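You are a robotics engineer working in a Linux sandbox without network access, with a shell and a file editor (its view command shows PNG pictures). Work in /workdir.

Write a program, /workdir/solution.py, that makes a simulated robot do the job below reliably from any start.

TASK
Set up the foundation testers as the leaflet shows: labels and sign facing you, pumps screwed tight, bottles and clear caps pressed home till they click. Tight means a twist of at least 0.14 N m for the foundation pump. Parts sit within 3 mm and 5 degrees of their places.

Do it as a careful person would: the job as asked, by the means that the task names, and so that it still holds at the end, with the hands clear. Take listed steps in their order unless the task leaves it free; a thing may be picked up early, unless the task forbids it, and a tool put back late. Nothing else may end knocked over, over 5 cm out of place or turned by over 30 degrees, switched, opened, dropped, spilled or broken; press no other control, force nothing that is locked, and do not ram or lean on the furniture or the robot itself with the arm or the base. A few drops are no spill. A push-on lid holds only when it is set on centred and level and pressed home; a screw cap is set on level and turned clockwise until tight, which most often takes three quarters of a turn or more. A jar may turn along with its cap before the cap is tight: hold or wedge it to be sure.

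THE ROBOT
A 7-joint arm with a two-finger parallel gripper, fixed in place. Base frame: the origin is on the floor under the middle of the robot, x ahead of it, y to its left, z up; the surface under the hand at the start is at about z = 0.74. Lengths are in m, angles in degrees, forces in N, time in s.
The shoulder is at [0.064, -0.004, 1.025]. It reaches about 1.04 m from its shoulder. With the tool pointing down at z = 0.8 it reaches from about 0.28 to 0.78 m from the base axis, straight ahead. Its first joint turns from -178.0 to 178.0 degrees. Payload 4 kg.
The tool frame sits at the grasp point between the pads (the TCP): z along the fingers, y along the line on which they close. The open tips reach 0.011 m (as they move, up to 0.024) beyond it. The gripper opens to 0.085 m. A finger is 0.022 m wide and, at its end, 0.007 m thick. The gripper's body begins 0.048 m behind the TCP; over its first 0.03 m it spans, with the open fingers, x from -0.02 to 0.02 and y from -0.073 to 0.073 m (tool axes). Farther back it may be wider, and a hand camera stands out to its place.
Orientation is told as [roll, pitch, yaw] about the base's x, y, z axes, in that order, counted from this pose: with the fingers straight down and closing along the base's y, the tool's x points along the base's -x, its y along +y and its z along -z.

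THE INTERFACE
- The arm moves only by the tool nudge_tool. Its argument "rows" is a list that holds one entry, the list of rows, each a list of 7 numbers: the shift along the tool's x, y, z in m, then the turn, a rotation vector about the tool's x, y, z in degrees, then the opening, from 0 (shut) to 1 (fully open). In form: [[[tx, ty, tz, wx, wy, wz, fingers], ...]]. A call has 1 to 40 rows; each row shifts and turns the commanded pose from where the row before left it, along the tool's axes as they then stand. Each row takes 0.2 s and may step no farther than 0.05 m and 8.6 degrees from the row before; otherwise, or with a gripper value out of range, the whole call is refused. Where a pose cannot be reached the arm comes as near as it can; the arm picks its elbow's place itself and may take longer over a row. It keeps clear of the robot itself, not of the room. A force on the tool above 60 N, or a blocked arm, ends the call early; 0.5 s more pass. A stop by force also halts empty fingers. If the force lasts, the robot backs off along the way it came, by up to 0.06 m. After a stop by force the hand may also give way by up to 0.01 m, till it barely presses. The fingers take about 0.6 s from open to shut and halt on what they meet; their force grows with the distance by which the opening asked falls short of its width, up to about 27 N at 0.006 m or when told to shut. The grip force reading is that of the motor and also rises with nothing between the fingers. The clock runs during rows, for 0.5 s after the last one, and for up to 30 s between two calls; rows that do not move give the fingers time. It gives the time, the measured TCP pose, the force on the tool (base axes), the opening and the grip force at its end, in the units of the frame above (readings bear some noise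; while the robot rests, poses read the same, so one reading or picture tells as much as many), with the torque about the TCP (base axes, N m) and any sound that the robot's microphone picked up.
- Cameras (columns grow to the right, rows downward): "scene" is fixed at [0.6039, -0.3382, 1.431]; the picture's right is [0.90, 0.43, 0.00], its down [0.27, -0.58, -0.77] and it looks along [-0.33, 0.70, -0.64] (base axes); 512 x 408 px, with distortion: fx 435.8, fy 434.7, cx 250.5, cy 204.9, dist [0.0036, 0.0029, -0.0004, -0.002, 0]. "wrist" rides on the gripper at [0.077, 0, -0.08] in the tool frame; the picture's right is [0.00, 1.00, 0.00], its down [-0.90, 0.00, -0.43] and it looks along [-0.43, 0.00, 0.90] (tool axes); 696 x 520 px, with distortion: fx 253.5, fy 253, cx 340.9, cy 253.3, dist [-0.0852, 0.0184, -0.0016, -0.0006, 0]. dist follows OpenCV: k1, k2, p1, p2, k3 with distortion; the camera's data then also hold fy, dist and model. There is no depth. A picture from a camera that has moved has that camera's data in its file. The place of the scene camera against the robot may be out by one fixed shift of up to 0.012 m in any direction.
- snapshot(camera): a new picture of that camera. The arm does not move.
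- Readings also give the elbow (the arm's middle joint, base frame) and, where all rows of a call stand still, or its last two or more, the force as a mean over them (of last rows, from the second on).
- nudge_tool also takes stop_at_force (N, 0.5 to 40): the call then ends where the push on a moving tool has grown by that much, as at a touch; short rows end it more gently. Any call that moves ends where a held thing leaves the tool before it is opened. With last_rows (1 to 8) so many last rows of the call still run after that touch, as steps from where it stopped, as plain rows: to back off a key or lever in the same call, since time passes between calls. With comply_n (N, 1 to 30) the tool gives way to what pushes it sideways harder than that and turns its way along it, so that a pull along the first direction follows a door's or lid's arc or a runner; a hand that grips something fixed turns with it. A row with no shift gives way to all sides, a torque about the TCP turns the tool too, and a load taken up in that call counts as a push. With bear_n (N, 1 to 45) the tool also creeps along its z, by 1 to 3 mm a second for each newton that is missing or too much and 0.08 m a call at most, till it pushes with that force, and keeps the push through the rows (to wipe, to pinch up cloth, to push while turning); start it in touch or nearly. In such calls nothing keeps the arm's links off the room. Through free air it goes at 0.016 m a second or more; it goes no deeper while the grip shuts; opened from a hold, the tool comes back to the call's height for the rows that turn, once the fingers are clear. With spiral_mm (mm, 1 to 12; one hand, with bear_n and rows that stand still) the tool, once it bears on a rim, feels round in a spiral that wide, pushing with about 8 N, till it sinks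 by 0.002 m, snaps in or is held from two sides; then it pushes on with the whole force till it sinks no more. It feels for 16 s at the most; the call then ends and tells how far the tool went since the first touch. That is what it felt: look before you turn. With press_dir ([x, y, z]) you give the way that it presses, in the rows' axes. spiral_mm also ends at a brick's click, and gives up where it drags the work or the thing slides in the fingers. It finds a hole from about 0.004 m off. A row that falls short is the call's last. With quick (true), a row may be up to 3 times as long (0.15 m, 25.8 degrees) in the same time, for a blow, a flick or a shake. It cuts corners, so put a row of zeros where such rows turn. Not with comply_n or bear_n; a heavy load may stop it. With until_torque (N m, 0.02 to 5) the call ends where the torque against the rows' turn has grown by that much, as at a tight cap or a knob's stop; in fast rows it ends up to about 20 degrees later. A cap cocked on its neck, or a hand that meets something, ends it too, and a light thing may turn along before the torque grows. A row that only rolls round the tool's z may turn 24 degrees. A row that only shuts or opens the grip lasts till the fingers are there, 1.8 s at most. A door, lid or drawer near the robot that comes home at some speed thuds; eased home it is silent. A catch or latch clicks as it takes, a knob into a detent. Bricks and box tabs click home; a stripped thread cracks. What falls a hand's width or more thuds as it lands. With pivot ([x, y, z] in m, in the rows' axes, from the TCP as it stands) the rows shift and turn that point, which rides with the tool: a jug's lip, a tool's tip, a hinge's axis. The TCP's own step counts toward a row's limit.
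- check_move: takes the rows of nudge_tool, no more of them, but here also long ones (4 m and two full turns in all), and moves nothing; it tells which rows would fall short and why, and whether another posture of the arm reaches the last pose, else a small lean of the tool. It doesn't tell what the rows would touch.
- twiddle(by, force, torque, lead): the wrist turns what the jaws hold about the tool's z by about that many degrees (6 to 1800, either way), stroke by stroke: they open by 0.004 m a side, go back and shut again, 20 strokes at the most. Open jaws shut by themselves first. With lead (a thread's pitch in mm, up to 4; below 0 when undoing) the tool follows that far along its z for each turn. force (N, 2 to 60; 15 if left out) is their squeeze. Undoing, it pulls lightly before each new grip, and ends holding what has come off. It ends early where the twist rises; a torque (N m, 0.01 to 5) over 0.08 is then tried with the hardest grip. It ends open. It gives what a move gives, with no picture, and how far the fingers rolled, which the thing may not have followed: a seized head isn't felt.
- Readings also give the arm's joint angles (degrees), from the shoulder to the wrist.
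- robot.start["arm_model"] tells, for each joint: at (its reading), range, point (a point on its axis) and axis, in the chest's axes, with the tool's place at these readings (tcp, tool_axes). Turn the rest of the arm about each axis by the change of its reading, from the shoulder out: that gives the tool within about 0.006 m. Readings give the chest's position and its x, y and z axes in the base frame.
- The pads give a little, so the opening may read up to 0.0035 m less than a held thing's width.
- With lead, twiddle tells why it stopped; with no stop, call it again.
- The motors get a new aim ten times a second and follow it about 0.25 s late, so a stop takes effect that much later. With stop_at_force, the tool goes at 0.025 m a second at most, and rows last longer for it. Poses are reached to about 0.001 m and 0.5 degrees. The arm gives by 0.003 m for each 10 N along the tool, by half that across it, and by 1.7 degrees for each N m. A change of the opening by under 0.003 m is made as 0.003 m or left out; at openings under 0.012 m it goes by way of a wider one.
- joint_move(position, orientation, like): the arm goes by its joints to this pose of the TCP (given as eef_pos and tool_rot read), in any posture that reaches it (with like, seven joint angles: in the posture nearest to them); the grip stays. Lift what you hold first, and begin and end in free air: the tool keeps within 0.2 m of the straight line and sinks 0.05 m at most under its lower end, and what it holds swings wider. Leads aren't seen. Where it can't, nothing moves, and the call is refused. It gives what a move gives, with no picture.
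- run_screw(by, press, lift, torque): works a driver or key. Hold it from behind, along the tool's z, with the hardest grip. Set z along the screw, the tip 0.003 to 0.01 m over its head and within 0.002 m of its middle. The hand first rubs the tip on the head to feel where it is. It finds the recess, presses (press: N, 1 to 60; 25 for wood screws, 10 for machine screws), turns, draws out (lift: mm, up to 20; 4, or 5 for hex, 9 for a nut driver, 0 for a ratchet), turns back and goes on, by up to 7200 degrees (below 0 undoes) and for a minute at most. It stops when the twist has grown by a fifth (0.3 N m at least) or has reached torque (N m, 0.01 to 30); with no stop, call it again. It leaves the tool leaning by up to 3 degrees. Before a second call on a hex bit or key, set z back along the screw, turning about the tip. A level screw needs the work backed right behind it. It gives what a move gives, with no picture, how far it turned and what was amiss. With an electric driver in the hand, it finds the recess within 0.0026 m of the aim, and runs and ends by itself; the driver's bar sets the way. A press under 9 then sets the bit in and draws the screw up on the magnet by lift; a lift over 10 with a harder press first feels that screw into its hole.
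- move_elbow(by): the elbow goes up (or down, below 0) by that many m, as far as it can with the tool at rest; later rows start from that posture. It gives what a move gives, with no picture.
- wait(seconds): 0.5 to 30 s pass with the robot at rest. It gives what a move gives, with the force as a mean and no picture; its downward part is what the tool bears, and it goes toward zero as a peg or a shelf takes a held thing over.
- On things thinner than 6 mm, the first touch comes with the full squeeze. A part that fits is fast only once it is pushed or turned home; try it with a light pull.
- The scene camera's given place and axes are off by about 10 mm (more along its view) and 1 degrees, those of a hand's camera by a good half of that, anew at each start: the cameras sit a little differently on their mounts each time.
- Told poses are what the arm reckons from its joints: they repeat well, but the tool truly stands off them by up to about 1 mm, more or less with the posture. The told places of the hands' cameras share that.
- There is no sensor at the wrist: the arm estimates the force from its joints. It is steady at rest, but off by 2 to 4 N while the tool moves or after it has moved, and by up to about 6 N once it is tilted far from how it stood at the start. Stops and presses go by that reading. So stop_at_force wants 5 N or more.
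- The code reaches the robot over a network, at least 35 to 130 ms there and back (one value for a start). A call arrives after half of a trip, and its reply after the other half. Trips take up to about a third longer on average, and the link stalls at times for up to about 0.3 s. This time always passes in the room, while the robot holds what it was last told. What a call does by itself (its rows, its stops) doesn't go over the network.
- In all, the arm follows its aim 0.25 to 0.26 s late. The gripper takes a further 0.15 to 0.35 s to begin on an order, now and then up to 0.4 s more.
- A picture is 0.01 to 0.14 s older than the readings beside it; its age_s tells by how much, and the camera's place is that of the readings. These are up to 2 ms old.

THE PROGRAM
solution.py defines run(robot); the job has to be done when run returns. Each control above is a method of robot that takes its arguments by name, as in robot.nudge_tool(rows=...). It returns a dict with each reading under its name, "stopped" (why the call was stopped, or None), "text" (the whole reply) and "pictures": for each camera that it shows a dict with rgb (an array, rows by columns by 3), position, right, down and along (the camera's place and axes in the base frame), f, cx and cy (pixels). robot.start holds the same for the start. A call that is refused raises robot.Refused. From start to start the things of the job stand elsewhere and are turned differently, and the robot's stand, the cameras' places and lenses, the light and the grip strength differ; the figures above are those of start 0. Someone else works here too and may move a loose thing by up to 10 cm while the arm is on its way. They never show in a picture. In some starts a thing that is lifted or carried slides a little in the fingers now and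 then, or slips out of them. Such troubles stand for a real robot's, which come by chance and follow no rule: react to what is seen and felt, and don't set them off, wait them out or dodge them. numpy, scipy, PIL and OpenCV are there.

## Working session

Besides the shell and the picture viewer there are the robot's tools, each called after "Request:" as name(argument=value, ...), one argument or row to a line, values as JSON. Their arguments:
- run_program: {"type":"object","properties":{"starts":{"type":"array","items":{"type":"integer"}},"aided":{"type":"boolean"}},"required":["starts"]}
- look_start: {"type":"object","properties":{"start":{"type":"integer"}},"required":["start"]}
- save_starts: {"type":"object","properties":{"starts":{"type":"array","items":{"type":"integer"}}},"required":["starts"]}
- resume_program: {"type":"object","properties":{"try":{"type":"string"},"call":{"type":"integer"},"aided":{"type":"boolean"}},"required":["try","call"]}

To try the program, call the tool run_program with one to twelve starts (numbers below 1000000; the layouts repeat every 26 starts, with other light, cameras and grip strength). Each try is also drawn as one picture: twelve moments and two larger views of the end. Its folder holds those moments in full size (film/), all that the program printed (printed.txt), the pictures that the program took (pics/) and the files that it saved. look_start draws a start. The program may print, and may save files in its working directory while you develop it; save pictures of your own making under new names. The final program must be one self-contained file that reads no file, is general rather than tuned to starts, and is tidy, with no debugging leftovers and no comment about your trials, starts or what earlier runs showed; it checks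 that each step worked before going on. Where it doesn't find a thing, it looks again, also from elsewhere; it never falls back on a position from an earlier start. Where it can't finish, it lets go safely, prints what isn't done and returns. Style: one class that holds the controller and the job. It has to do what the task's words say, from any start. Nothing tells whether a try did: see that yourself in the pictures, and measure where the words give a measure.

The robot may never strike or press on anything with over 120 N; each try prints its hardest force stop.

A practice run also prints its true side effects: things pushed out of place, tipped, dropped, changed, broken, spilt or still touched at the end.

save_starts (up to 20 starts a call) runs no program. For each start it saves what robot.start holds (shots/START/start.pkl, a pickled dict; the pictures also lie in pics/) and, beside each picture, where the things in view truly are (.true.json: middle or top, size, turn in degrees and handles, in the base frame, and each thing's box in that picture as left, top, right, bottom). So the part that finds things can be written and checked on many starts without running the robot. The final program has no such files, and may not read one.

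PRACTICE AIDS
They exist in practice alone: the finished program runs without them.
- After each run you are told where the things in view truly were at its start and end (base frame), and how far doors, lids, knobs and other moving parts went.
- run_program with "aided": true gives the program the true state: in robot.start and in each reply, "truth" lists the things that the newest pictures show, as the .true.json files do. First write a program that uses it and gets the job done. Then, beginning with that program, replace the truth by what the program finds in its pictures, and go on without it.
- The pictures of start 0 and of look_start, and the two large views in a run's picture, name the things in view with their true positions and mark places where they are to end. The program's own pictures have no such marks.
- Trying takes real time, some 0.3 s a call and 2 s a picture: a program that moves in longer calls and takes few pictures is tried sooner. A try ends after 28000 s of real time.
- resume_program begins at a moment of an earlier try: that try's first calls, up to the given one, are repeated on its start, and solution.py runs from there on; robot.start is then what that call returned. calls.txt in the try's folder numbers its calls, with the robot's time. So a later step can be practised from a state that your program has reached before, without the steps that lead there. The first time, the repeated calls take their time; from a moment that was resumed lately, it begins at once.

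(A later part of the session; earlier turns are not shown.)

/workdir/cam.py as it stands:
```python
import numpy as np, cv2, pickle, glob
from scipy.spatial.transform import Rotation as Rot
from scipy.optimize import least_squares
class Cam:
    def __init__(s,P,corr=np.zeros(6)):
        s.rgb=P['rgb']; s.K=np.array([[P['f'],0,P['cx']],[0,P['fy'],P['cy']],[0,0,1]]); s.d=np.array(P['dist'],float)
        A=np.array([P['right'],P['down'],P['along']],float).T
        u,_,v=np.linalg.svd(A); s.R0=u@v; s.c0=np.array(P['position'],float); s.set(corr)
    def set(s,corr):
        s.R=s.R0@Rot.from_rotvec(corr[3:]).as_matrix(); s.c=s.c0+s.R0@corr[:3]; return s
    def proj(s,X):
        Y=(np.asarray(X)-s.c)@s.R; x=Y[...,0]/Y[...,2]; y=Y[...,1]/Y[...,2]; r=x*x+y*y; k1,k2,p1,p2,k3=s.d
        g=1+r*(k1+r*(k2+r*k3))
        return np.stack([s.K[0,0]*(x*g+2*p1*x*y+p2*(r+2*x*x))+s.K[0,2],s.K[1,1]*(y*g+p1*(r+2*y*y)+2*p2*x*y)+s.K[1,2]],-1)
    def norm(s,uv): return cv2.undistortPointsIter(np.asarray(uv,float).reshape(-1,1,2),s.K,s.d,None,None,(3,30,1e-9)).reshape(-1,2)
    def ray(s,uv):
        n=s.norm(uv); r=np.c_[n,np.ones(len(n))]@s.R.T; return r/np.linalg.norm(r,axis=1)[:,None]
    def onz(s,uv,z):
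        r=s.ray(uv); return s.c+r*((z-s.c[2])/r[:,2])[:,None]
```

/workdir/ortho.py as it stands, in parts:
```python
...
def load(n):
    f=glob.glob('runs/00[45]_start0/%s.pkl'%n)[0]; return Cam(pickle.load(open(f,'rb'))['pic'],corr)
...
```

```bash
cd /workdir && cat src/e_see.py src/y_dev.py src/z_truth.py off.py t5.py
```

```text
    # ---------------------------------------------------------------- seeing

    def hand_view(self, picture):
        """A view of the hand's camera, with the fingers masked out."""
        view = make_view(picture, self.mount_error)
        fingers = hand_balls(self.width)[0]
        for finger in np.split(fingers[fingers[:, 2] > -0.045], 2):
            around = finger[:, None, :3] + (finger[:, None, 3:] + 0.004) * np.vstack([np.eye(3), -np.eye(3)])
            pixels = project(view, around.reshape(-1, 3) @ self.rot.T + self.pos)
            cv2.fillConvexPoly(view.hidden, cv2.convexHull(pixels.astype(np.int32)), 1)
        view.hidden[HAND_ROW:] = 1
        return view

    def snapshot(self):
        return self.hand_view(self.robot.snapshot(camera="wrist")["pictures"]["wrist"])

    def shows_table(self, view, points, items):
        """Whether the rays through these points would reach the table past the given things."""
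        way = points - view.pos
        free = way[..., 2] < 0
        if self.table:
            free &= in_line_of_sight(self.table, view.pos, points)
        for item in items:
            if free.any():
                free[free] = ~in_line_of_sight(item, view.pos, points[free])
        return free

    def find_edges(self, view, item, reach):
        """Where a thing's outline is seen against the table, and how many points were looked for."""
        points, directions, normals = outline(view, item)
        others = [grown(other, 0.002) for other in self.obstacles(item) if other.kind != "keep out"]
        wanted = self.shows_table(view, points + 0.002 * normals, others + [item])
        image, level = view.blueness, self.table_blueness
        if item.kind == "tray":
            # Its glossy sides mirror the table, and black has no hue to speak of.
            wanted &= points[:, 2] > TABLE_Z + item.shape[0][1] - 1e-4
            image, level = view.rgb[..., 2] - view.rgb[..., 0], 50
        if not wanted.any():
            return np.zeros((0, 3)), np.zeros((0, 2)), np.zeros((0, 2)), 0
        points, directions, normals = points[wanted], directions[wanted], normals[wanted]
        pixels = project(view, points)
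        across = unit(project(view, points + 1e-3 * directions) - pixels)[:, ::-1] * (1, -1)
        across *= np.sign(((project(view, points + 1e-3 * normals) - pixels) * across).sum(1))[:, None]
        offsets, slopes = find_steps(view, image, pixels, across, reach)
        seen = slopes > 0.045 * level
        return points[seen], (pixels + offsets[:, None] * across)[seen], across[seen], np.isfinite(slopes).sum()

    def fit(self, items, views, reaches=(5, 3, 2), calibrate=False):
        """Shift and turn things on the table, and mend the camera's mount, till outlines and edges meet.

        Each thing gets its support, the share of its outline that was confirmed, and the count looked for.
        """
        def residuals(values):
            if calibrate:
                for view in views:
                    remount(view, values[-6:])
            misses = []
            for item, change, edges in zip(items, values[:4 * len(items)].reshape(-1, 4), found):
                centre, spin = middle(item), turn(2, change[2])
                misses.append(change[3] + np.concatenate([
                    ((project(view, (points - centre) @ spin.T + centre + (*change[:2], 0)) - pixels) * across).sum(1)
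                    for view, (points, pixels, across, _) in zip(views, edges)]))
            return misses

        scale = np.r_[np.tile([0.003, 0.003, 3, 0.3], len(items)), [0.01] * 3 * calibrate, [0.02] * 3 * calibrate]
        for reach in reaches:
            found = [[self.find_edges(view, item, reach) for view in views] for item in items]
            start = np.r_[np.zeros(4 * len(items)), self.mount_error[:6 * calibrate]]
            values = least_squares(lambda v: np.concatenate(residuals(v) + [0.3 * v / scale]), start,
                                   loss="soft_l1", f_scale=0.3, x_scale=scale, max_nfev=20).x
            for item, change, edges, misses in zip(items, values[:4 * len(items)].reshape(-1, 4), found, residuals(values)):
                centre, spin = middle(item), turn(2, change[2])
                item.pos, item.rot = spin @ (item.pos - centre) + centre + (*change[:2], 0), spin @ item.rot
                item.looked = sum(edge[3] for edge in edges)
                item.support = (np.abs(misses) < 1.2).sum() / max(item.looked, 1)
            if calibrate:
                self.mount_error = values[-6:]

    def spot_tray(self, view):
        """The dark oblong on the blue table in one picture, roughly, and how well it fits."""
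        steps = np.arange(-1, 1, 2 * CELL)
        cells = np.stack(np.meshgrid(steps[len(steps) // 3:], steps, [TABLE_Z + 0.02], indexing="ij"), -1)[:, :, 0]
        blue = view.blueness > max(0.2, 0.6 * np.percentile(view.blueness, 95))
        grey = view.rgb.mean(2)
        dark = (grey < 0.8 * np.median(grey[blue])) & ~blue if blue.any() else blue
        blue, dark = (np.nan_to_num(sample(view, np.float32(mask), project(view, cells))) for mask in (blue, dark))
        steps = np.arange(-40, 41) * 2 * CELL
        patch = np.stack(np.meshgrid(steps, steps, [0.015], indexing="ij"), -1)[:, :, 0]
        best = 0, None
        for heading in range(-90, 90, 5):
            distance = distance_to(thing("tray", (0, 0, 0), turn(2, heading)), patch)
            inside, around = np.float32(distance < 0), np.float32((distance > 0.012) & (distance < 0.04))
            score = cv2.filter2D(dark, -1, inside / inside.sum()) * cv2.filter2D(blue, -1, around / around.sum())
            if score.max() > best[0]:
                pos = cells.reshape(-1, 3)[score.argmax()] - 0.02 * UP
                best = score.max(), thing("tray", pos, turn(2, heading + 180 * (turn(2, heading)[:, 0] @ pos < 0)))
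        return best

    def map_table(self, views, known):
        """A map in the tray's frame of how solid each cell is; NaN where only known things were seen."""
        x, y = np.arange(-0.3, 0.32, CELL), np.arange(-0.42, 0.42, CELL)
        cells = np.stack(np.meshgrid(x, y, [MAP_HEIGHT], indexing="ij"), -1)[:, :, 0] @ self.tray.rot.T + self.tray.pos
        solid = np.full(cells.shape[:2], np.nan, np.float32)
        for view in views:
            here = 1 - sample(view, view.blueness, project(view, cells)) / self.table_blueness
            seen = np.isfinite(here)
            seen[seen] = self.shows_table(view, cells[seen], [grown(item, 0.003) for item in known])
            solid[seen] = np.fmin(solid[seen], here[seen])
        return cells, solid

    def place_model(self, model, cell, heading):
        """A copy of a model that stands at the origin, moved to a cell of the map."""
        rot = self.tray.rot @ turn(2, heading)
        return thing(model.kind, cell - MAP_HEIGHT * UP + rot @ model.pos, rot @ model.rot, model.shape)

    def find_fixtures(self, views):
        """Find the table's edges, the leaflet, the pump rack and the sign in its rest."""
        self.table = self.rack = self.rest = self.sign = None
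        self.surroundings = []
        cells, solid = self.map_table(views, [self.tray])
        blue = cv2.morphologyEx(np.uint8(solid < 0.4), cv2.MORPH_OPEN, np.ones((7, 7), np.uint8))
        labels = cv2.connectedComponents(blue)[1]
        top = (cells[labels == np.bincount(labels[labels > 0]).argmax()] - self.tray.pos) @ self.tray.rot
        low, high = np.percentile(top, [0.05, 99.95], axis=0)
        self.table = thing("table", self.at(*(low + high)[:2] / 2), self.tray.rot,
                           ((-0.001, 0, *(high - low)[:2] / 2),))
        on_table = distance_to(self.table, cells - MAP_HEIGHT * UP) < 0.001
        evidence = np.float32(np.nan_to_num(2 * np.clip(solid, 0, 1) - 1) * on_table)
        for kind, headings in (("leaflet", range(-12, 13, 3)), ("rack", range(-30, 31, 5)), ("rest", range(-45, 46, 5))):
            model = thing(kind, (0, 0, 0), np.eye(3), LEAFLET_FOOT if kind == "leaflet" else None)
            score, heading = match(evidence, model, headings, 0.012)
            best = np.unravel_index(score.argmax(), score.shape)
            item = self.place_model(model, cells[best], heading[best])
            item.score = score[best]
            if kind == "leaflet":
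                item.pos -= item.rot[:, 0] * LEAFLET_FOOT[0][2]
                item.rot = item.rot @ turn(1, LEAFLET_LEAN)
                item.shape = SHAPES[kind]
                item.pos += item.rot[:, 0] * item.shape[0][2]
                self.surroundings = [item]
            else:
                setattr(self, kind, item)
            evidence[distance_to(item, cells) < 0.004] = 0
        self.sign = thing("sign", self.rest.pos + REST_FLOOR * UP, self.rest.rot)
        self.fit([self.rack, self.rest, self.sign], views, (8, 5, 3, 2))

    def find_parts(self, views):
        """Find the loose parts on the table."""
        self.loose = []
        cells, solid = self.map_table(views, [item for item in self.obstacles() if item.kind != "keep out"])
        options = []
        for kind, stands, level in FOOTPRINTS:
            model = thing(kind, (0, 0, 0), np.eye(3)) if stands else \
                thing(kind, (-LENGTH[kind] / 2, 0, RADIUS[kind]), lying(0))
            evidence = np.float32(np.nan_to_num(1 - 2 * np.minimum(np.abs(np.clip(solid, 0, 1) / level - 1), 1)))
            symmetry = {"bottle": 90, "cap": 10}[kind] if stands else 180 if kind == "cap" else 360
            score, heading = match(evidence, model, range(0, symmetry, 10), 0.008)
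            peaks = (score > 0.45) & (score == cv2.dilate(score, np.ones((9, 9))))
            options += [(score[at], self.place_model(model, cells[at], heading[at])) for at in zip(*np.nonzero(peaks))]
        for score, part in sorted(options, key=lambda option: -option[0]):
            spine = part.pos + np.outer(np.linspace(0.15, 0.85, 5), part.rot[:, 2] * LENGTH[part.kind])
            if all(distance_to(other, spine).min() > 0.003 for other in self.loose):
                part.score = score
                self.loose.append(part)
        for part in self.loose:
            self.fit([part], views)

import pickle
np.set_printoptions(precision=4, suppress=True, linewidth=200)
class Spy:
    def __init__(s,r): s.r=r
    def __getattr__(s,n): return getattr(s.r,n)
    def joint_move(s,**k):
        o=s.r.joint_move(**k)
        if np.abs(np.array(k["like"])-o["joint angles"]).max()>12: print("      jm like",np.round(k["like"]),"got",o["joint angles"])
        return o
class Dev(TesterJob):
    def __init__(s,robot):
        robot=Spy(robot)
        TesterJob.__init__(s,robot)
        if robot.start['t']>0: s.opening=s.width if robot.start['gripper_force']<5 else 0
    def show(s,tag):
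        o=s.reply; extra=[l for l in o['text'].split('\n') if not l.startswith(('t:','eef','tool_rot','contact_f','wrist_t','width','gripper_f','joint','elbow','chest','truth'))]
        print(tag,'t',o['t'],s.pos,np.round(s.angles).astype(int),'F',o['contact_force'],'T',o['wrist_torque'],'w',o['width'],o['gripper_force'],extra)
    def snap(s,name,cam='wrist',who=None,near=None):
        o=s.robot.snapshot(camera=cam); P=o['pictures'][cam]
        pickle.dump(dict(pic=P,p=s.pos,R=s.rot,truth=o.get('truth'),width=s.width),open(name+'.pkl','wb'))
        L=[t for t in o.get('truth',[]) if who and who in t['name']]
        L.sort(key=lambda t:np.linalg.norm((s.pos if near is None else near)-t['centre']))
        if L: print('   ',name,{k:v for k,v in L[0].items() if k not in('box','size')}); return L[0]
    def take(s,part,grip):
        s.set_opening(grip.opening)
        s.travel(grip.pos+RISES[-1]*UP,grip.rot,grip.posture); s.show('hover')
        s.snap('h%d'%s.reply['t'])
        s.move(grip.pos+0.02*UP); s.settle(grip.pos+0.012*UP); s.move(s.aim_pos-0.012*UP,step=0.006); s.show('down')
        s.set_opening(0); s.show('shut')
        s.load=s.in_hand(part,grip.pos,grip.rot)
        s.rise(RISES[-1]); s.show('up')
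    def put(s,rel,who):
        s.travel(rel.pos+rel.hover*UP,rel.rot,rel.posture); s.show('over')
        s.snap('o%d'%s.reply['t'],who=who)
        s.settle(rel.pos+0.008*UP); s.show('near')
        s.move(s.aim_pos-0.016*UP,step=0.002,stop_at_force=5); s.show('touch'); print('   dz',(s.pos-rel.pos)*1000)
        s.snap('t%d'%s.reply['t'],who=who)
        s.set_opening(rel.opening); s.show('open')
        p=s.load.item; p.pos,p.rot=rel.part_pos,rel.part_rot; s.load=None
        s.rise(rel.hover); s.show('away')
        return s.snap('a%d'%s.reply['t'],who=who)
    def stand(s,part,who):
        g=s.plan_righting(part)
        if not g or g.cost>8:
            g,rel=s.plan_shift(part); print('shift',g.cost,g.lean,g.hold,g.opening,rel.part_pos,bearing(rel.part_rot[:,2]))
            s.take(part,g); s.put(rel,who); print('expected',middle(part)); g=s.plan_righting(part)
        print('right',g.cost,g.lean,g.opening)
        s.take(part,g); s.snap('held%d'%s.reply['t'],who=who)
        rel=s.stand_release(s.load,g.width); print(rel.cost,rel.part_pos)
        t=s.put(rel,who); print('expected',middle(part),bearing(part.rot[:,0])); return t

def truth_world(J,things,rack=None,flip=()):
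    T={t['name']:t for t in things}
    rk=rack or T['pump rack']; S=turn(2,rk['yaw']+90.)
    J.rack=thing('rack',np.r_[rk['centre'][:2],0.74],S)
    J.tray=thing('tray',J.rack.pos+S@[0.0362,0.2355,0],S)
    sg=T['tester sign']; G=turn(2,sg['yaw']+90.)
    J.sign=thing('sign',np.r_[sg['centre'][:2],0.744],G); J.rest=thing('rest',np.r_[sg['centre'][:2],0.74],G)
    lf=T.get('leaflet'); foot=(S.T@(lf['centre']-J.tray.pos))*[1,1,0]-[0.0965,0,0] if lf else np.array([0.152,0,0])
    J.surroundings=[thing('leaflet',J.at(*foot)+S@turn(1,27.)@[0.05,0,0],S@turn(1,27.),((0,0.30,0.05,0.21),)),
                    thing('next',J.at(0.1,-0.6),S,((0,0.075,0.4,0.23),)),thing('posts',J.at(-0.13,-0.43),S,((0,0.19,0.07,0.025),))]
    J.loose=[]
    for i,t in enumerate(things):
        k={'bottle':'bottle','pump':'pump','cap':'cap'}.get(t['name'].split()[-1])
        if k:
            h=t['yaw']+(-90 if k=='pump' else 0)+(180 if i in flip and k!='bottle' else 0); R=lying(float(h))
            p=thing(k,np.r_[t['centre'][:2],0.74+RADIUS[k]]-R[:,2]*LENGTH[k]/2,R); p.name=t['name']; J.loose.append(p)
import pickle,time,json,glob,sys
exec(compile(''.join(open(f).read() for f in sorted(glob.glob('src/[a-x]_*.py'))+['src/z_truth.py']),'all','exec'))
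open('all','w').write(''.join(open(f).read() for f in sorted(glob.glob('src/[a-x]_*.py'))+['src/z_truth.py']))
np.set_printoptions(precision=4, suppress=True, linewidth=200)
def loadviews(J,F):
    V=[];T={}
    for f in F:
        d=pickle.load(open(f,'rb')); J.pos,J.rot,J.width=d['p'],d['R'],d.get('width',0.085); V.append(J.hand_view(d['pic']))
        for t in d['truth'] or []: T[(t['name'],tuple(t['centre']))]=t
    return V,list(T.values())
def job(s): return TesterJob(Record(start=pickle.load(open(f'shots/{s%26}/start.pkl','rb'))))
def nearest(T,it,word):
    L=[t for t in T if t['name'].endswith(word)]; return min(L,key=lambda t:np.linalg.norm(middle(it)-t['centre'])) if L else None
from off import *
maps=[];out={}
for s in [int(a) for a in sys.argv[1:]] or (0,1,2,7,9,14,16,20,22,25):
    t0=time.time(); J=job(s); V,T=loadviews(J,[f'runs/008_start{s}/v{i}.pkl' for i in range(11)])
    sc,J.tray=J.spot_tray(V[0]); b=V[0].blueness; J.table_blueness=np.median(b[b>0.6*np.percentile(b,95)])
    J.fit([J.tray],V,(14,10,5,3,2),True); t1=time.time()
    J.find_fixtures(V); t2=time.time(); J.fit([J.tray,J.rack],V,(2,2),True); J.find_parts(V)
    print(s,'lv %.2f tray yaw %.2f sup %.2f'%(J.table_blueness,bearing(J.tray.rot[:,0]),J.tray.support),np.round(J.mount_error*([1000]*3+[57.3]*3),1),'table',np.round(J.tray.rot.T@(J.table.pos-J.tray.pos),3)[:2],np.round(J.table.shape[0][2:],3),'%.0f %.0f %.0f'%(t1-t0,t2-t1,time.time()-t2))
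    o=''
    for it,w in ((J.rack,'pump rack'),(J.rest,'rest'),(J.sign,'sign'),(J.surroundings[0],'leaflet')):
        t=nearest(T,it,w); o+=' %s %s %.1f s%.2f/%.2f'%(w,np.round((middle(it)-t['centre'])@J.tray.rot*1000)[:2],wrap(bearing(it.rot[:,0])-t['yaw']-90),getattr(it,'score',0),getattr(it,'support',0))
    print('   ',o); o=''
    for p in J.loose:
        t=nearest(T,p,p.kind); o+=' %s%s %.1f %.0f s%.2f/%.2f'%(p.kind[0],'^' if p.rot[2,2]>0.5 else '',np.linalg.norm(middle(p)-t['centre'])*1000,wrap(bearing(p.rot[:,2])-t['yaw']),p.score,p.support)
    print('   ',len(J.loose),o)
    cells,solid=J.map_table(V,J.obstacles()[:5]); maps.append(np.where(np.isnan(solid)[...,None],[80,0,0],np.clip(np.nan_to_num(solid)*200+20,0,255)[...,None]).astype(np.uint8)[::-1,::-1])
    J.robot=None; out[s]=J.__dict__
pickle.dump(out,open('t5.pkl','wb'))
while len(maps)%3: maps.append(0*maps[0])
cv2.imwrite('v/a.png',np.vstack([np.hstack(maps[i:i+3]) for i in range(0,len(maps),3)]))
```

View /workdir/start0/pics/000_scene.png

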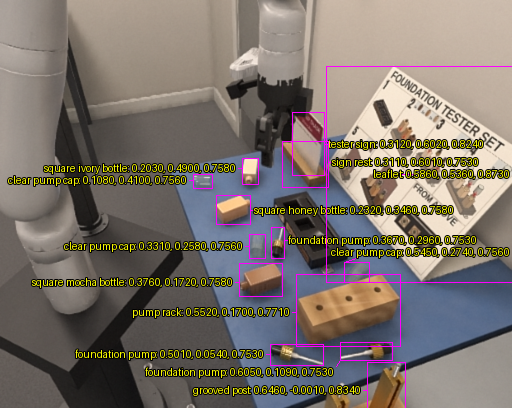

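```bash
cd /workdir && ls runs/008_start25 runs/008_start0 runs/020_start6 | head -120 && sed -i 's/for i in range(11)\])/for i in range(11) if glob.glob(f"runs\/008_start{s}\/v{i}.pkl")])/' t5.py && time python3 t5.py
```

```text
runs/008_start0:
calls.txt
film
film.png
pics
printed.txt
solution.py
v0.pkl
v1.pkl
v10.pkl
v2.pkl
v3.pkl
v4.pkl
v5.pkl
v6.pkl
v7.pkl
v8.pkl
v9.pkl

runs/008_start25:
calls.txt
film
film.png
pics
printed.txt
solution.py
v0.pkl
v1.pkl
v10.pkl
v2.pkl
v3.pkl
v4.pkl
v5.pkl
v6.pkl
v7.pkl
v8.pkl

runs/020_start6:
L0_0f.pkl
L0_0s.pkl
L0_1f.pkl
L0_1s.pkl
L0_2f.pkl
L0_2s.pkl
L0_3f.pkl
L1_0f.pkl
L1_0s.pkl
L1_1f.pkl
L1_1s.pkl
L1_2f.pkl
L1_2s.pkl
L1_3f.pkl
L2_0f.pkl
L2_0s.pkl
L2_1f.pkl
L2_1s.pkl
L2_2f.pkl
L2_3f.pkl
L2_3s.pkl
a162.pkl
a198.pkl
a25.pkl
a341.pkl
calls.txt
end.pkl
film
film.png
h105.pkl
h140.pkl
h177.pkl
h278.pkl
h312.pkl
h419.pkl
h5.pkl
held12.pkl
held184.pkl
held319.pkl
o156.pkl
o19.pkl
o192.pkl
o332.pkl
pics
printed.txt
solution.py
t160.pkl
t196.pkl
t23.pkl
t339.pkl
0 lv 0.30 tray yaw 45.10 sup 0.97 [-4.3  0.6 -0.9 -0.6  0.5  0.1] table [ 0.039 -0.001] [0.279 0.345] 1 1 3
     pump rack [-0.  1.] 0.1 s0.74/0.96 rest [-0.  2.] 0.0 s0.72/0.99 sign [-1.  2.] 1.8 s0.00/0.88 leaflet [13.  0.] 0.1 s0.59/0.00
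    8  p 1.7 91 s0.80/0.68 p 0.7 -89 s0.78/0.70 p 2.0 -90 s0.75/0.62 b 1.3 1 s0.70/0.90 b 1.4 0 s0.66/0.82 b 1.5 -0 s0.61/0.87 b^ 196.0 132 s0.52/0.25 c 1.4 -1 s0.48/0.78
1 lv 0.35 tray yaw -0.11 sup 0.96 [-1.6  1.1 -3.7 -0.3  1.  -0.2] table [0.038 0.   ] [0.28  0.346] 1 1 3
     pump rack [ 0. -1.] -0.1 s0.74/0.93 rest [ 0. -0.] 0.0 s0.76/0.94 sign [2. 0.] -0.1 s0.00/0.92 leaflet [13.  1.] -0.1 s0.59/0.00
    9  b 1.7 0 s0.77/0.90 p 1.0 90 s0.73/0.71 b 0.7 -1 s0.72/0.74 b 1.1 -0 s0.70/0.90 p 0.5 91 s0.69/0.65 p 1.0 89 s0.67/0.66 c^ 8.3 78 s0.61/0.32 c 0.9 -91 s0.57/0.65 c 0.7 -1 s0.56/0.80
2 lv 0.36 tray yaw 44.98 sup 0.94 [ 5.6 -2.2 -5.7  0.2 -0.4  0.2] table [0.039 0.   ] [0.279 0.346] 1 1 3
     pump rack [-1.  0.] 0.1 s0.79/0.98 rest [-1.  1.] -0.0 s0.70/0.82 sign [-2.  0.] 1.3 s0.00/0.96 leaflet [12.  0.] 0.1 s0.56/0.00
    9  b 0.4 0 s0.81/0.88 b 0.8 1 s0.75/0.88 p 2.1 91 s0.75/0.59 p 1.6 89 s0.73/0.68 p 2.0 -89 s0.71/0.59 b 1.2 0 s0.67/0.86 c 1.4 180 s0.61/0.69 c^ 5.8 -89 s0.61/0.24 c^ 7.3 142 s0.54/0.20
7 lv 0.29 tray yaw 45.06 sup 0.96 [-0.4 -5.3  2.  -0.2  0.6 -0.1] table [0.038 0.   ] [0.278 0.346] 1 1 3
     pump rack [1. 2.] 0.1 s0.76/0.96 rest [0. 1.] -0.0 s0.70/0.86 sign [-1.  1.] 1.2 s0.00/1.00 leaflet [14. -0.] 1.1 s0.57/0.00
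    9  b 1.5 -0 s0.80/0.70 p 0.5 90 s0.79/0.61 p 2.6 90 s0.76/0.54 p 2.0 -90 s0.75/0.59 c 3.2 1 s0.66/0.65 b 2.3 -0 s0.66/0.78 b 0.8 0 s0.61/0.89 c 1.6 177 s0.48/0.68 c 2.5 1 s0.46/0.85
9 lv 0.27 tray yaw 44.95 sup 0.96 [ 0.7  4.2 -2.7 -0.  -0.6  0.7] table [ 0.039 -0.001] [0.279 0.345] 1 1 3
     pump rack [ 0. -0.] 0.0 s0.73/0.97 rest [ 0. -0.] -0.2 s0.72/1.00 sign [-1.  1.] 1.3 s0.00/0.67 leaflet [13. -0.] 0.0 s0.58/0.00
    9  b 1.8 1 s0.78/0.72 p 0.5 -89 s0.77/0.60 p 1.6 -90 s0.73/0.60 p 0.6 89 s0.72/0.69 c 1.9 0 s0.67/0.80 b 0.2 0 s0.58/0.87 b 5.8 178 s0.54/0.96 p 111.3 150 s0.50/0.42 p 263.8 156 s0.46/0.38
14 lv 0.38 tray yaw 44.85 sup 0.94 [ 2.1 -4.2 -0.   0.   0.1 -0.5] table [0.038 0.   ] [0.28  0.346] 1 1 3
     pump rack [-1. -0.] -0.1 s0.76/0.98 rest [-0.  0.] 0.3 s0.79/0.99 sign [1. 0.] 0.2 s0.00/0.86 leaflet [13. -1.] -0.1 s0.61/0.00
    9  p 1.5 90 s0.76/0.66 b 1.0 -1 s0.74/0.86 p 2.0 -90 s0.73/0.65 b 0.2 0 s0.72/0.90 b 0.9 -1 s0.71/0.86 p 2.0 89 s0.65/0.54 c 0.7 179 s0.59/0.66 c^ 7.8 -140 s0.58/0.29 c 1.9 179 s0.52/0.70
16 lv 0.36 tray yaw -0.05 sup 0.93 [-1.3  3.6  4.2  0.4 -0.5 -0.4] table [ 0.015 -0.002] [0.255 0.346] 1 1 3
     pump rack [ 1. -2.] -0.1 s0.73/0.94 rest [ 1. -1.] -0.1 s0.65/0.94 sign [ 2. -1.] 0.4 s0.00/0.85 leaflet [15. -0.] 1.0 s0.58/0.00
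    7  b 1.4 -1 s0.74/0.84 p 1.3 179 s0.71/0.56 p 0.8 -88 s0.69/0.63 b 1.6 -1 s0.67/0.79 p 1.1 -90 s0.64/0.62 b 0.6 -0 s0.64/0.91 c 1.6 178 s0.56/0.87
20 lv 0.36 tray yaw 0.12 sup 0.97 [ 9.4 -0.9 15.7 -0.5  0.  -0.4] table [ 0.038 -0.001] [0.278 0.345] 1 1 3
     pump rack [ 1. -1.] 0.1 s0.72/0.97 rest [1. 0.] 0.5 s0.74/0.99 sign [-0. -1.] 2.0 s0.00/0.90 leaflet [15. -2.] 0.1 s0.57/0.00
    8  b 0.3 -0 s0.77/0.82 b 1.7 0 s0.72/0.79 p 1.6 89 s0.69/0.63 p 2.5 -90 s0.69/0.64 b 0.6 -1 s0.68/0.88 p 1.9 91 s0.66/0.56 c 1.8 180 s0.57/0.78 c^ 6.1 102 s0.55/0.21
22 lv 0.36 tray yaw 44.88 sup 0.96 [-4.3  3.4 -3.4  0.1  0.6 -0.3] table [ 0.039 -0.001] [0.279 0.345] 1 2 3
     pump rack [-1. -1.] -0.1 s0.79/0.96 rest [ 1. -1.] 0.1 s0.75/1.00 sign [-0. -1.] 1.2 s0.00/0.74 leaflet [12. -5.] -2.1 s0.56/0.00
    8  p 1.5 -89 s0.78/0.63 p 1.5 89 s0.75/0.76 p 0.4 91 s0.66/0.61 b 1.3 -1 s0.66/0.91 b 0.6 -1 s0.65/0.92 b^ 31.6 172 s0.64/0.63 c 1.0 1 s0.63/0.88 c 0.5 -1 s0.61/0.87
25 lv 0.27 tray yaw 44.92 sup 0.95 [ -2.   -2.7 -12.1   0.1   0.2   0.5] table [ 0.04  -0.002] [0.278 0.346] 1 1 3
     pump rack [-1.  0.] -0.0 s0.64/1.00 rest [-0. -0.] -0.0 s0.68/0.98 sign [-1.  0.] 1.6 s0.00/0.83 leaflet [12. -4.] 0.1 s0.59/0.00
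    9  p 1.2 90 s0.82/0.64 p 2.0 89 s0.80/0.61 b 1.0 -0 s0.78/0.73 p 0.9 89 s0.76/0.64 b 0.9 -0 s0.70/0.87 b 1.7 1 s0.58/0.90 c 1.8 180 s0.51/0.73 b^ 114.6 -130 s0.47/0.30 c 1.6 -178 s0.46/0.73
real	0m54.149s
user	1m8.590s
sys	0m0.527s
```

View /workdir/v/a.png

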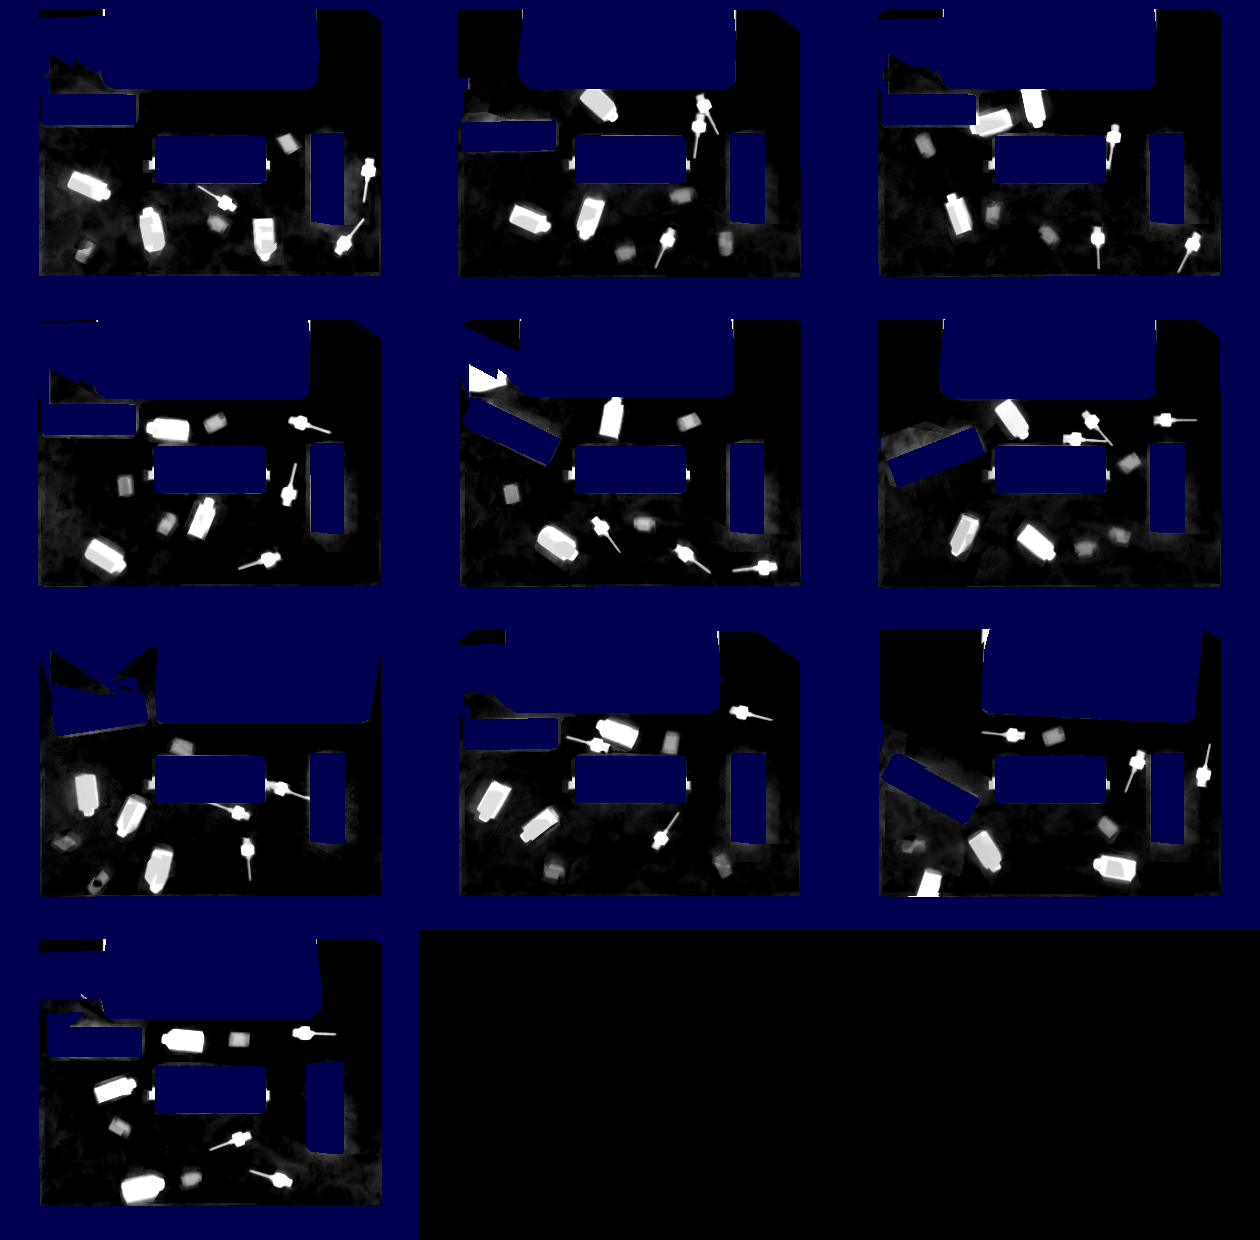

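```bash
cd /workdir && python3 -c "
import pickle,cv2,numpy as np
L=[pickle.load(open(f'runs/008_start{s}/v{i}.pkl','rb'))['pic']['rgb'][:400] for s,i in ((0,0),(0,5),(9,1),(9,2),(16,2),(22,10))]
cv2.imwrite('v/a.png',np.vstack([np.hstack(L[i:i+2]) for i in (0,2,4)])[...,::-1])"
```

```text
(no output)
```

View /workdir/v/a.png

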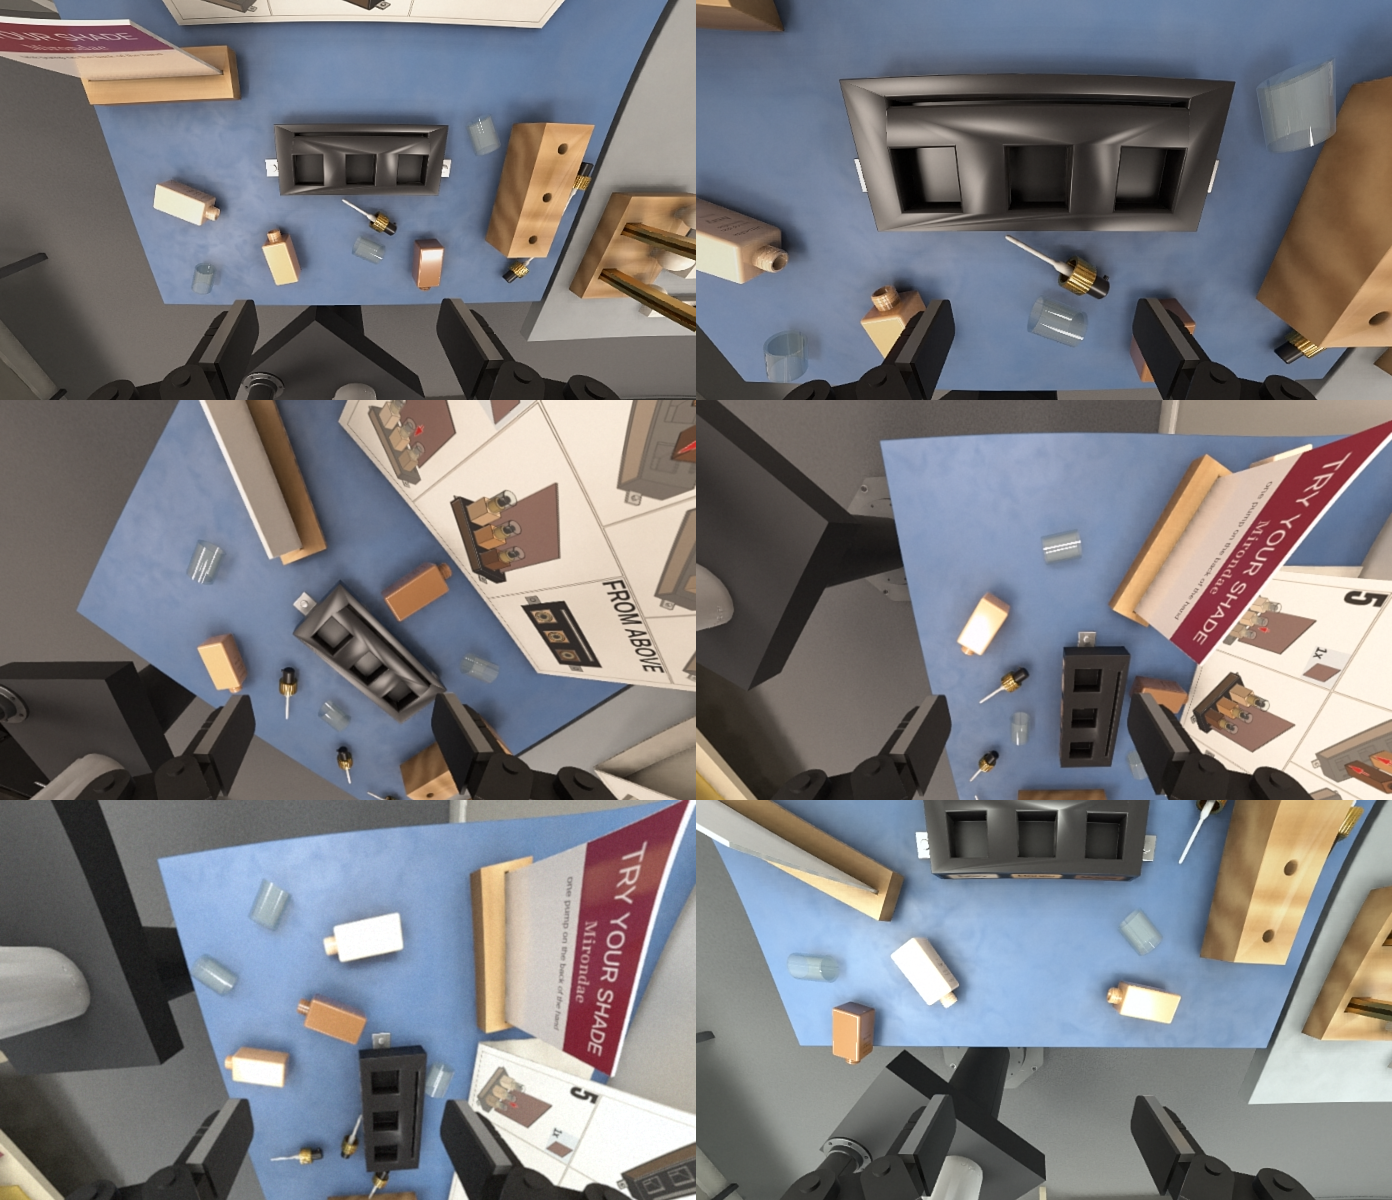

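```bash
cd /workdir && cat x6.py t3.py t4.py && python3 - <<'E'
import pickle,numpy as np
d=pickle.load(open('shots/0/start.pkl','rb')); print(d.keys()); print(d['text'][:600])
E
grep -h -o "heard[^]]*" runs/01*/printed.txt | sort | uniq -c; tail -5 runs/010_start0/calls.txt | cut -c1-400
```

```text
def run(robot):
    J=Dev(robot); truth_world(J,robot.start['truth'])
    yaw=bearing(J.tray.rot[:,0]); n=0
    for part in list(J.loose):
        if part.kind!='bottle': continue
        who=part.name; h0=bearing(part.rot[:,2])
        try: t=J.stand(part,who)
        except Exception as e: print('skip',e); continue
        print(who,'x heading mine',bearing(part.rot[:,0]),'true',t['yaw'])
        part.pos=np.r_[t['centre'][:2],0.802]; part.rot=turn(2,t['yaw']*1.0)
        J.set_opening(0.085)
        for k in range(4):
            a=t['yaw']+90*k; face=part.pos+turn(2,a)@[0.018,0,0.033]
            for tag,side in (('f',(0,)),('s',(70,-70))):
                rot=turn(2,a+np.array(side)+180.)@FINGERS_DOWN
                cam=face+turn(2,a)@([0.075,0,0.090] if tag=='f' else [0.085,0,0.085])
                pos=cam-rot@CAMERA
                cost,post=J.rate(pos,rot,RISES,0.085,J.obstacles()); i=cost.argmin()
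                if not np.isfinite(cost[i]): print('no view',k,tag); continue
                try: J.travel(pos[i]+0.07*UP,rot[i],post[i])
                except RuntimeError as e: print(e); continue
                J.move(pos[i]); J.snap('L%d_%d%s'%(n,k,tag)); J.rise(0.07)
        g=J.top_grip(part,t['yaw']+np.array([0,180.]))[0]; J.take(part,g)
        P=J.at(*POCKETS[who.split()[1]],0.03)
        rel=J.best_release(J.load,P[None],J.tray.rot[None]@turn(2,-90.),0.05)
        J.travel(rel.pos+rel.hover*UP,rel.rot,rel.posture); J.settle(rel.pos+0.006*UP); J.send([np.zeros(6)]*14,bear_n=24); J.show('press')
        J.set_opening(0.05); J.rise(0.08); part.pos=P-0.022*UP; part.rot=J.tray.rot; J.load=None; J.loose=[p for p in J.loose if p is not part]; J.fitted.append(part)
        n+=1
    J.snap('end','scene')
from cam import *
import os
def Rz(a): return Rot.from_euler('z',a,degrees=True).as_matrix()
rows=[]
for s in (6,13,15,18):
  for n in range(3):
    row=[]
    for k in range(4):
      for tag in 'fs':
        f=f'runs/020_start{s}/L{n}_{k}{tag}.pkl'; im=np.zeros((120,75,3),np.uint8)
        if os.path.exists(f):
            d=pickle.load(open(f,'rb')); c=Cam(d['pic']); T=[t for t in d['truth'] if 'bottle' in t['name'] and t['centre'][2]>0.83]
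            if T:
                t=T[0]; v,u=np.meshgrid(np.linspace(0.075,-0.005,120),np.linspace(-0.025,0.025,75),indexing='ij')
                P=np.stack([0*u+0.018,u,v],-1)@Rz(t['yaw']+90*k).T+[*t['centre'][:2],0.802]; uv=c.proj(P).astype(np.float32)
                im=cv2.remap(c.rgb,uv[...,0],uv[...,1],cv2.INTER_CUBIC)[:,:,::-1]
        row.append(im)
    if np.hstack(row).any(): rows.append(np.hstack(row))
while len(rows)%2: rows.append(0*rows[0])
h=len(rows)//2
cv2.imwrite('v/a.png',np.hstack([np.vstack(rows[:h]),np.vstack(rows[h:])]))
from cam import *
rows=[]
for r,names in (('017',('h277','held283','o290','a299','h305','cheld2')),('018',None)):
    F=[glob.glob(f'runs/{r}_start0/{n}.pkl')[0] for n in names] if names else [sorted(glob.glob(f'runs/018_start0/{p}.pkl'))[i] for p,i in (('h2[0-9][0-9]',0),('held*',0),('o2*',0),('a3*',0),('h3*',0),('cheld2',0))]
    row=[]
    for f in F:
        d=pickle.load(open(f,'rb')); c=Cam(d['pic']); T=[t for t in d['truth'] if 'clear' in t['name']]; t=min(T,key=lambda t:np.linalg.norm(d['p']-t['centre']))
        u=c.proj(np.array(t['centre'])); h=0.034*253/np.linalg.norm(c.c-t['centre'])
        M=np.array([[h/100,0,u[0]-h],[0,h/100,u[1]-h]]); row.append(cv2.warpAffine(c.rgb,M,(200,200),flags=cv2.INTER_CUBIC|cv2.WARP_INVERSE_MAP)[:,:,::-1])
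    rows.append(np.hstack(row))
cv2.imwrite('v/a.png',np.vstack(rows))
dict_keys(['stopped', 'text', 't', 'eef_pos', 'tool_rot', 'contact_force', 'wrist_torque', 'width', 'gripper_force', 'joint angles', 'elbow', 'chest position', 'chest axes', 'pictures', 'arm_model'])
t: 0.0
eef_pos: [0.3547, 0.2924, 0.9918]
tool_rot: [0.0, 0.0, 0.0]
contact_force: [0.0, 0.0, 0.0]
wrist_torque: [0.0, 0.0, 0.0]
width: 0.0852
gripper_force: 0.2
joint angles: [42.4, 17.6, -2.9, 95.8, 0.9, 66.6, 134.5]
elbow: [0.1569, 0.0818, 1.426]
chest position: [0.0001, -0.0, 1.0249]
chest axes: [[1.0, 0.0, 0.0], [0.0, 1.0, 0.0], [0.0, 0.0, 1.0]]
      2 heard: snap'
52 60.3 s nudge_tool
53 60.4 s snapshot
54 62.6 s nudge_tool
55 63.7 s nudge_tool
56 63.8 s snapshot
```

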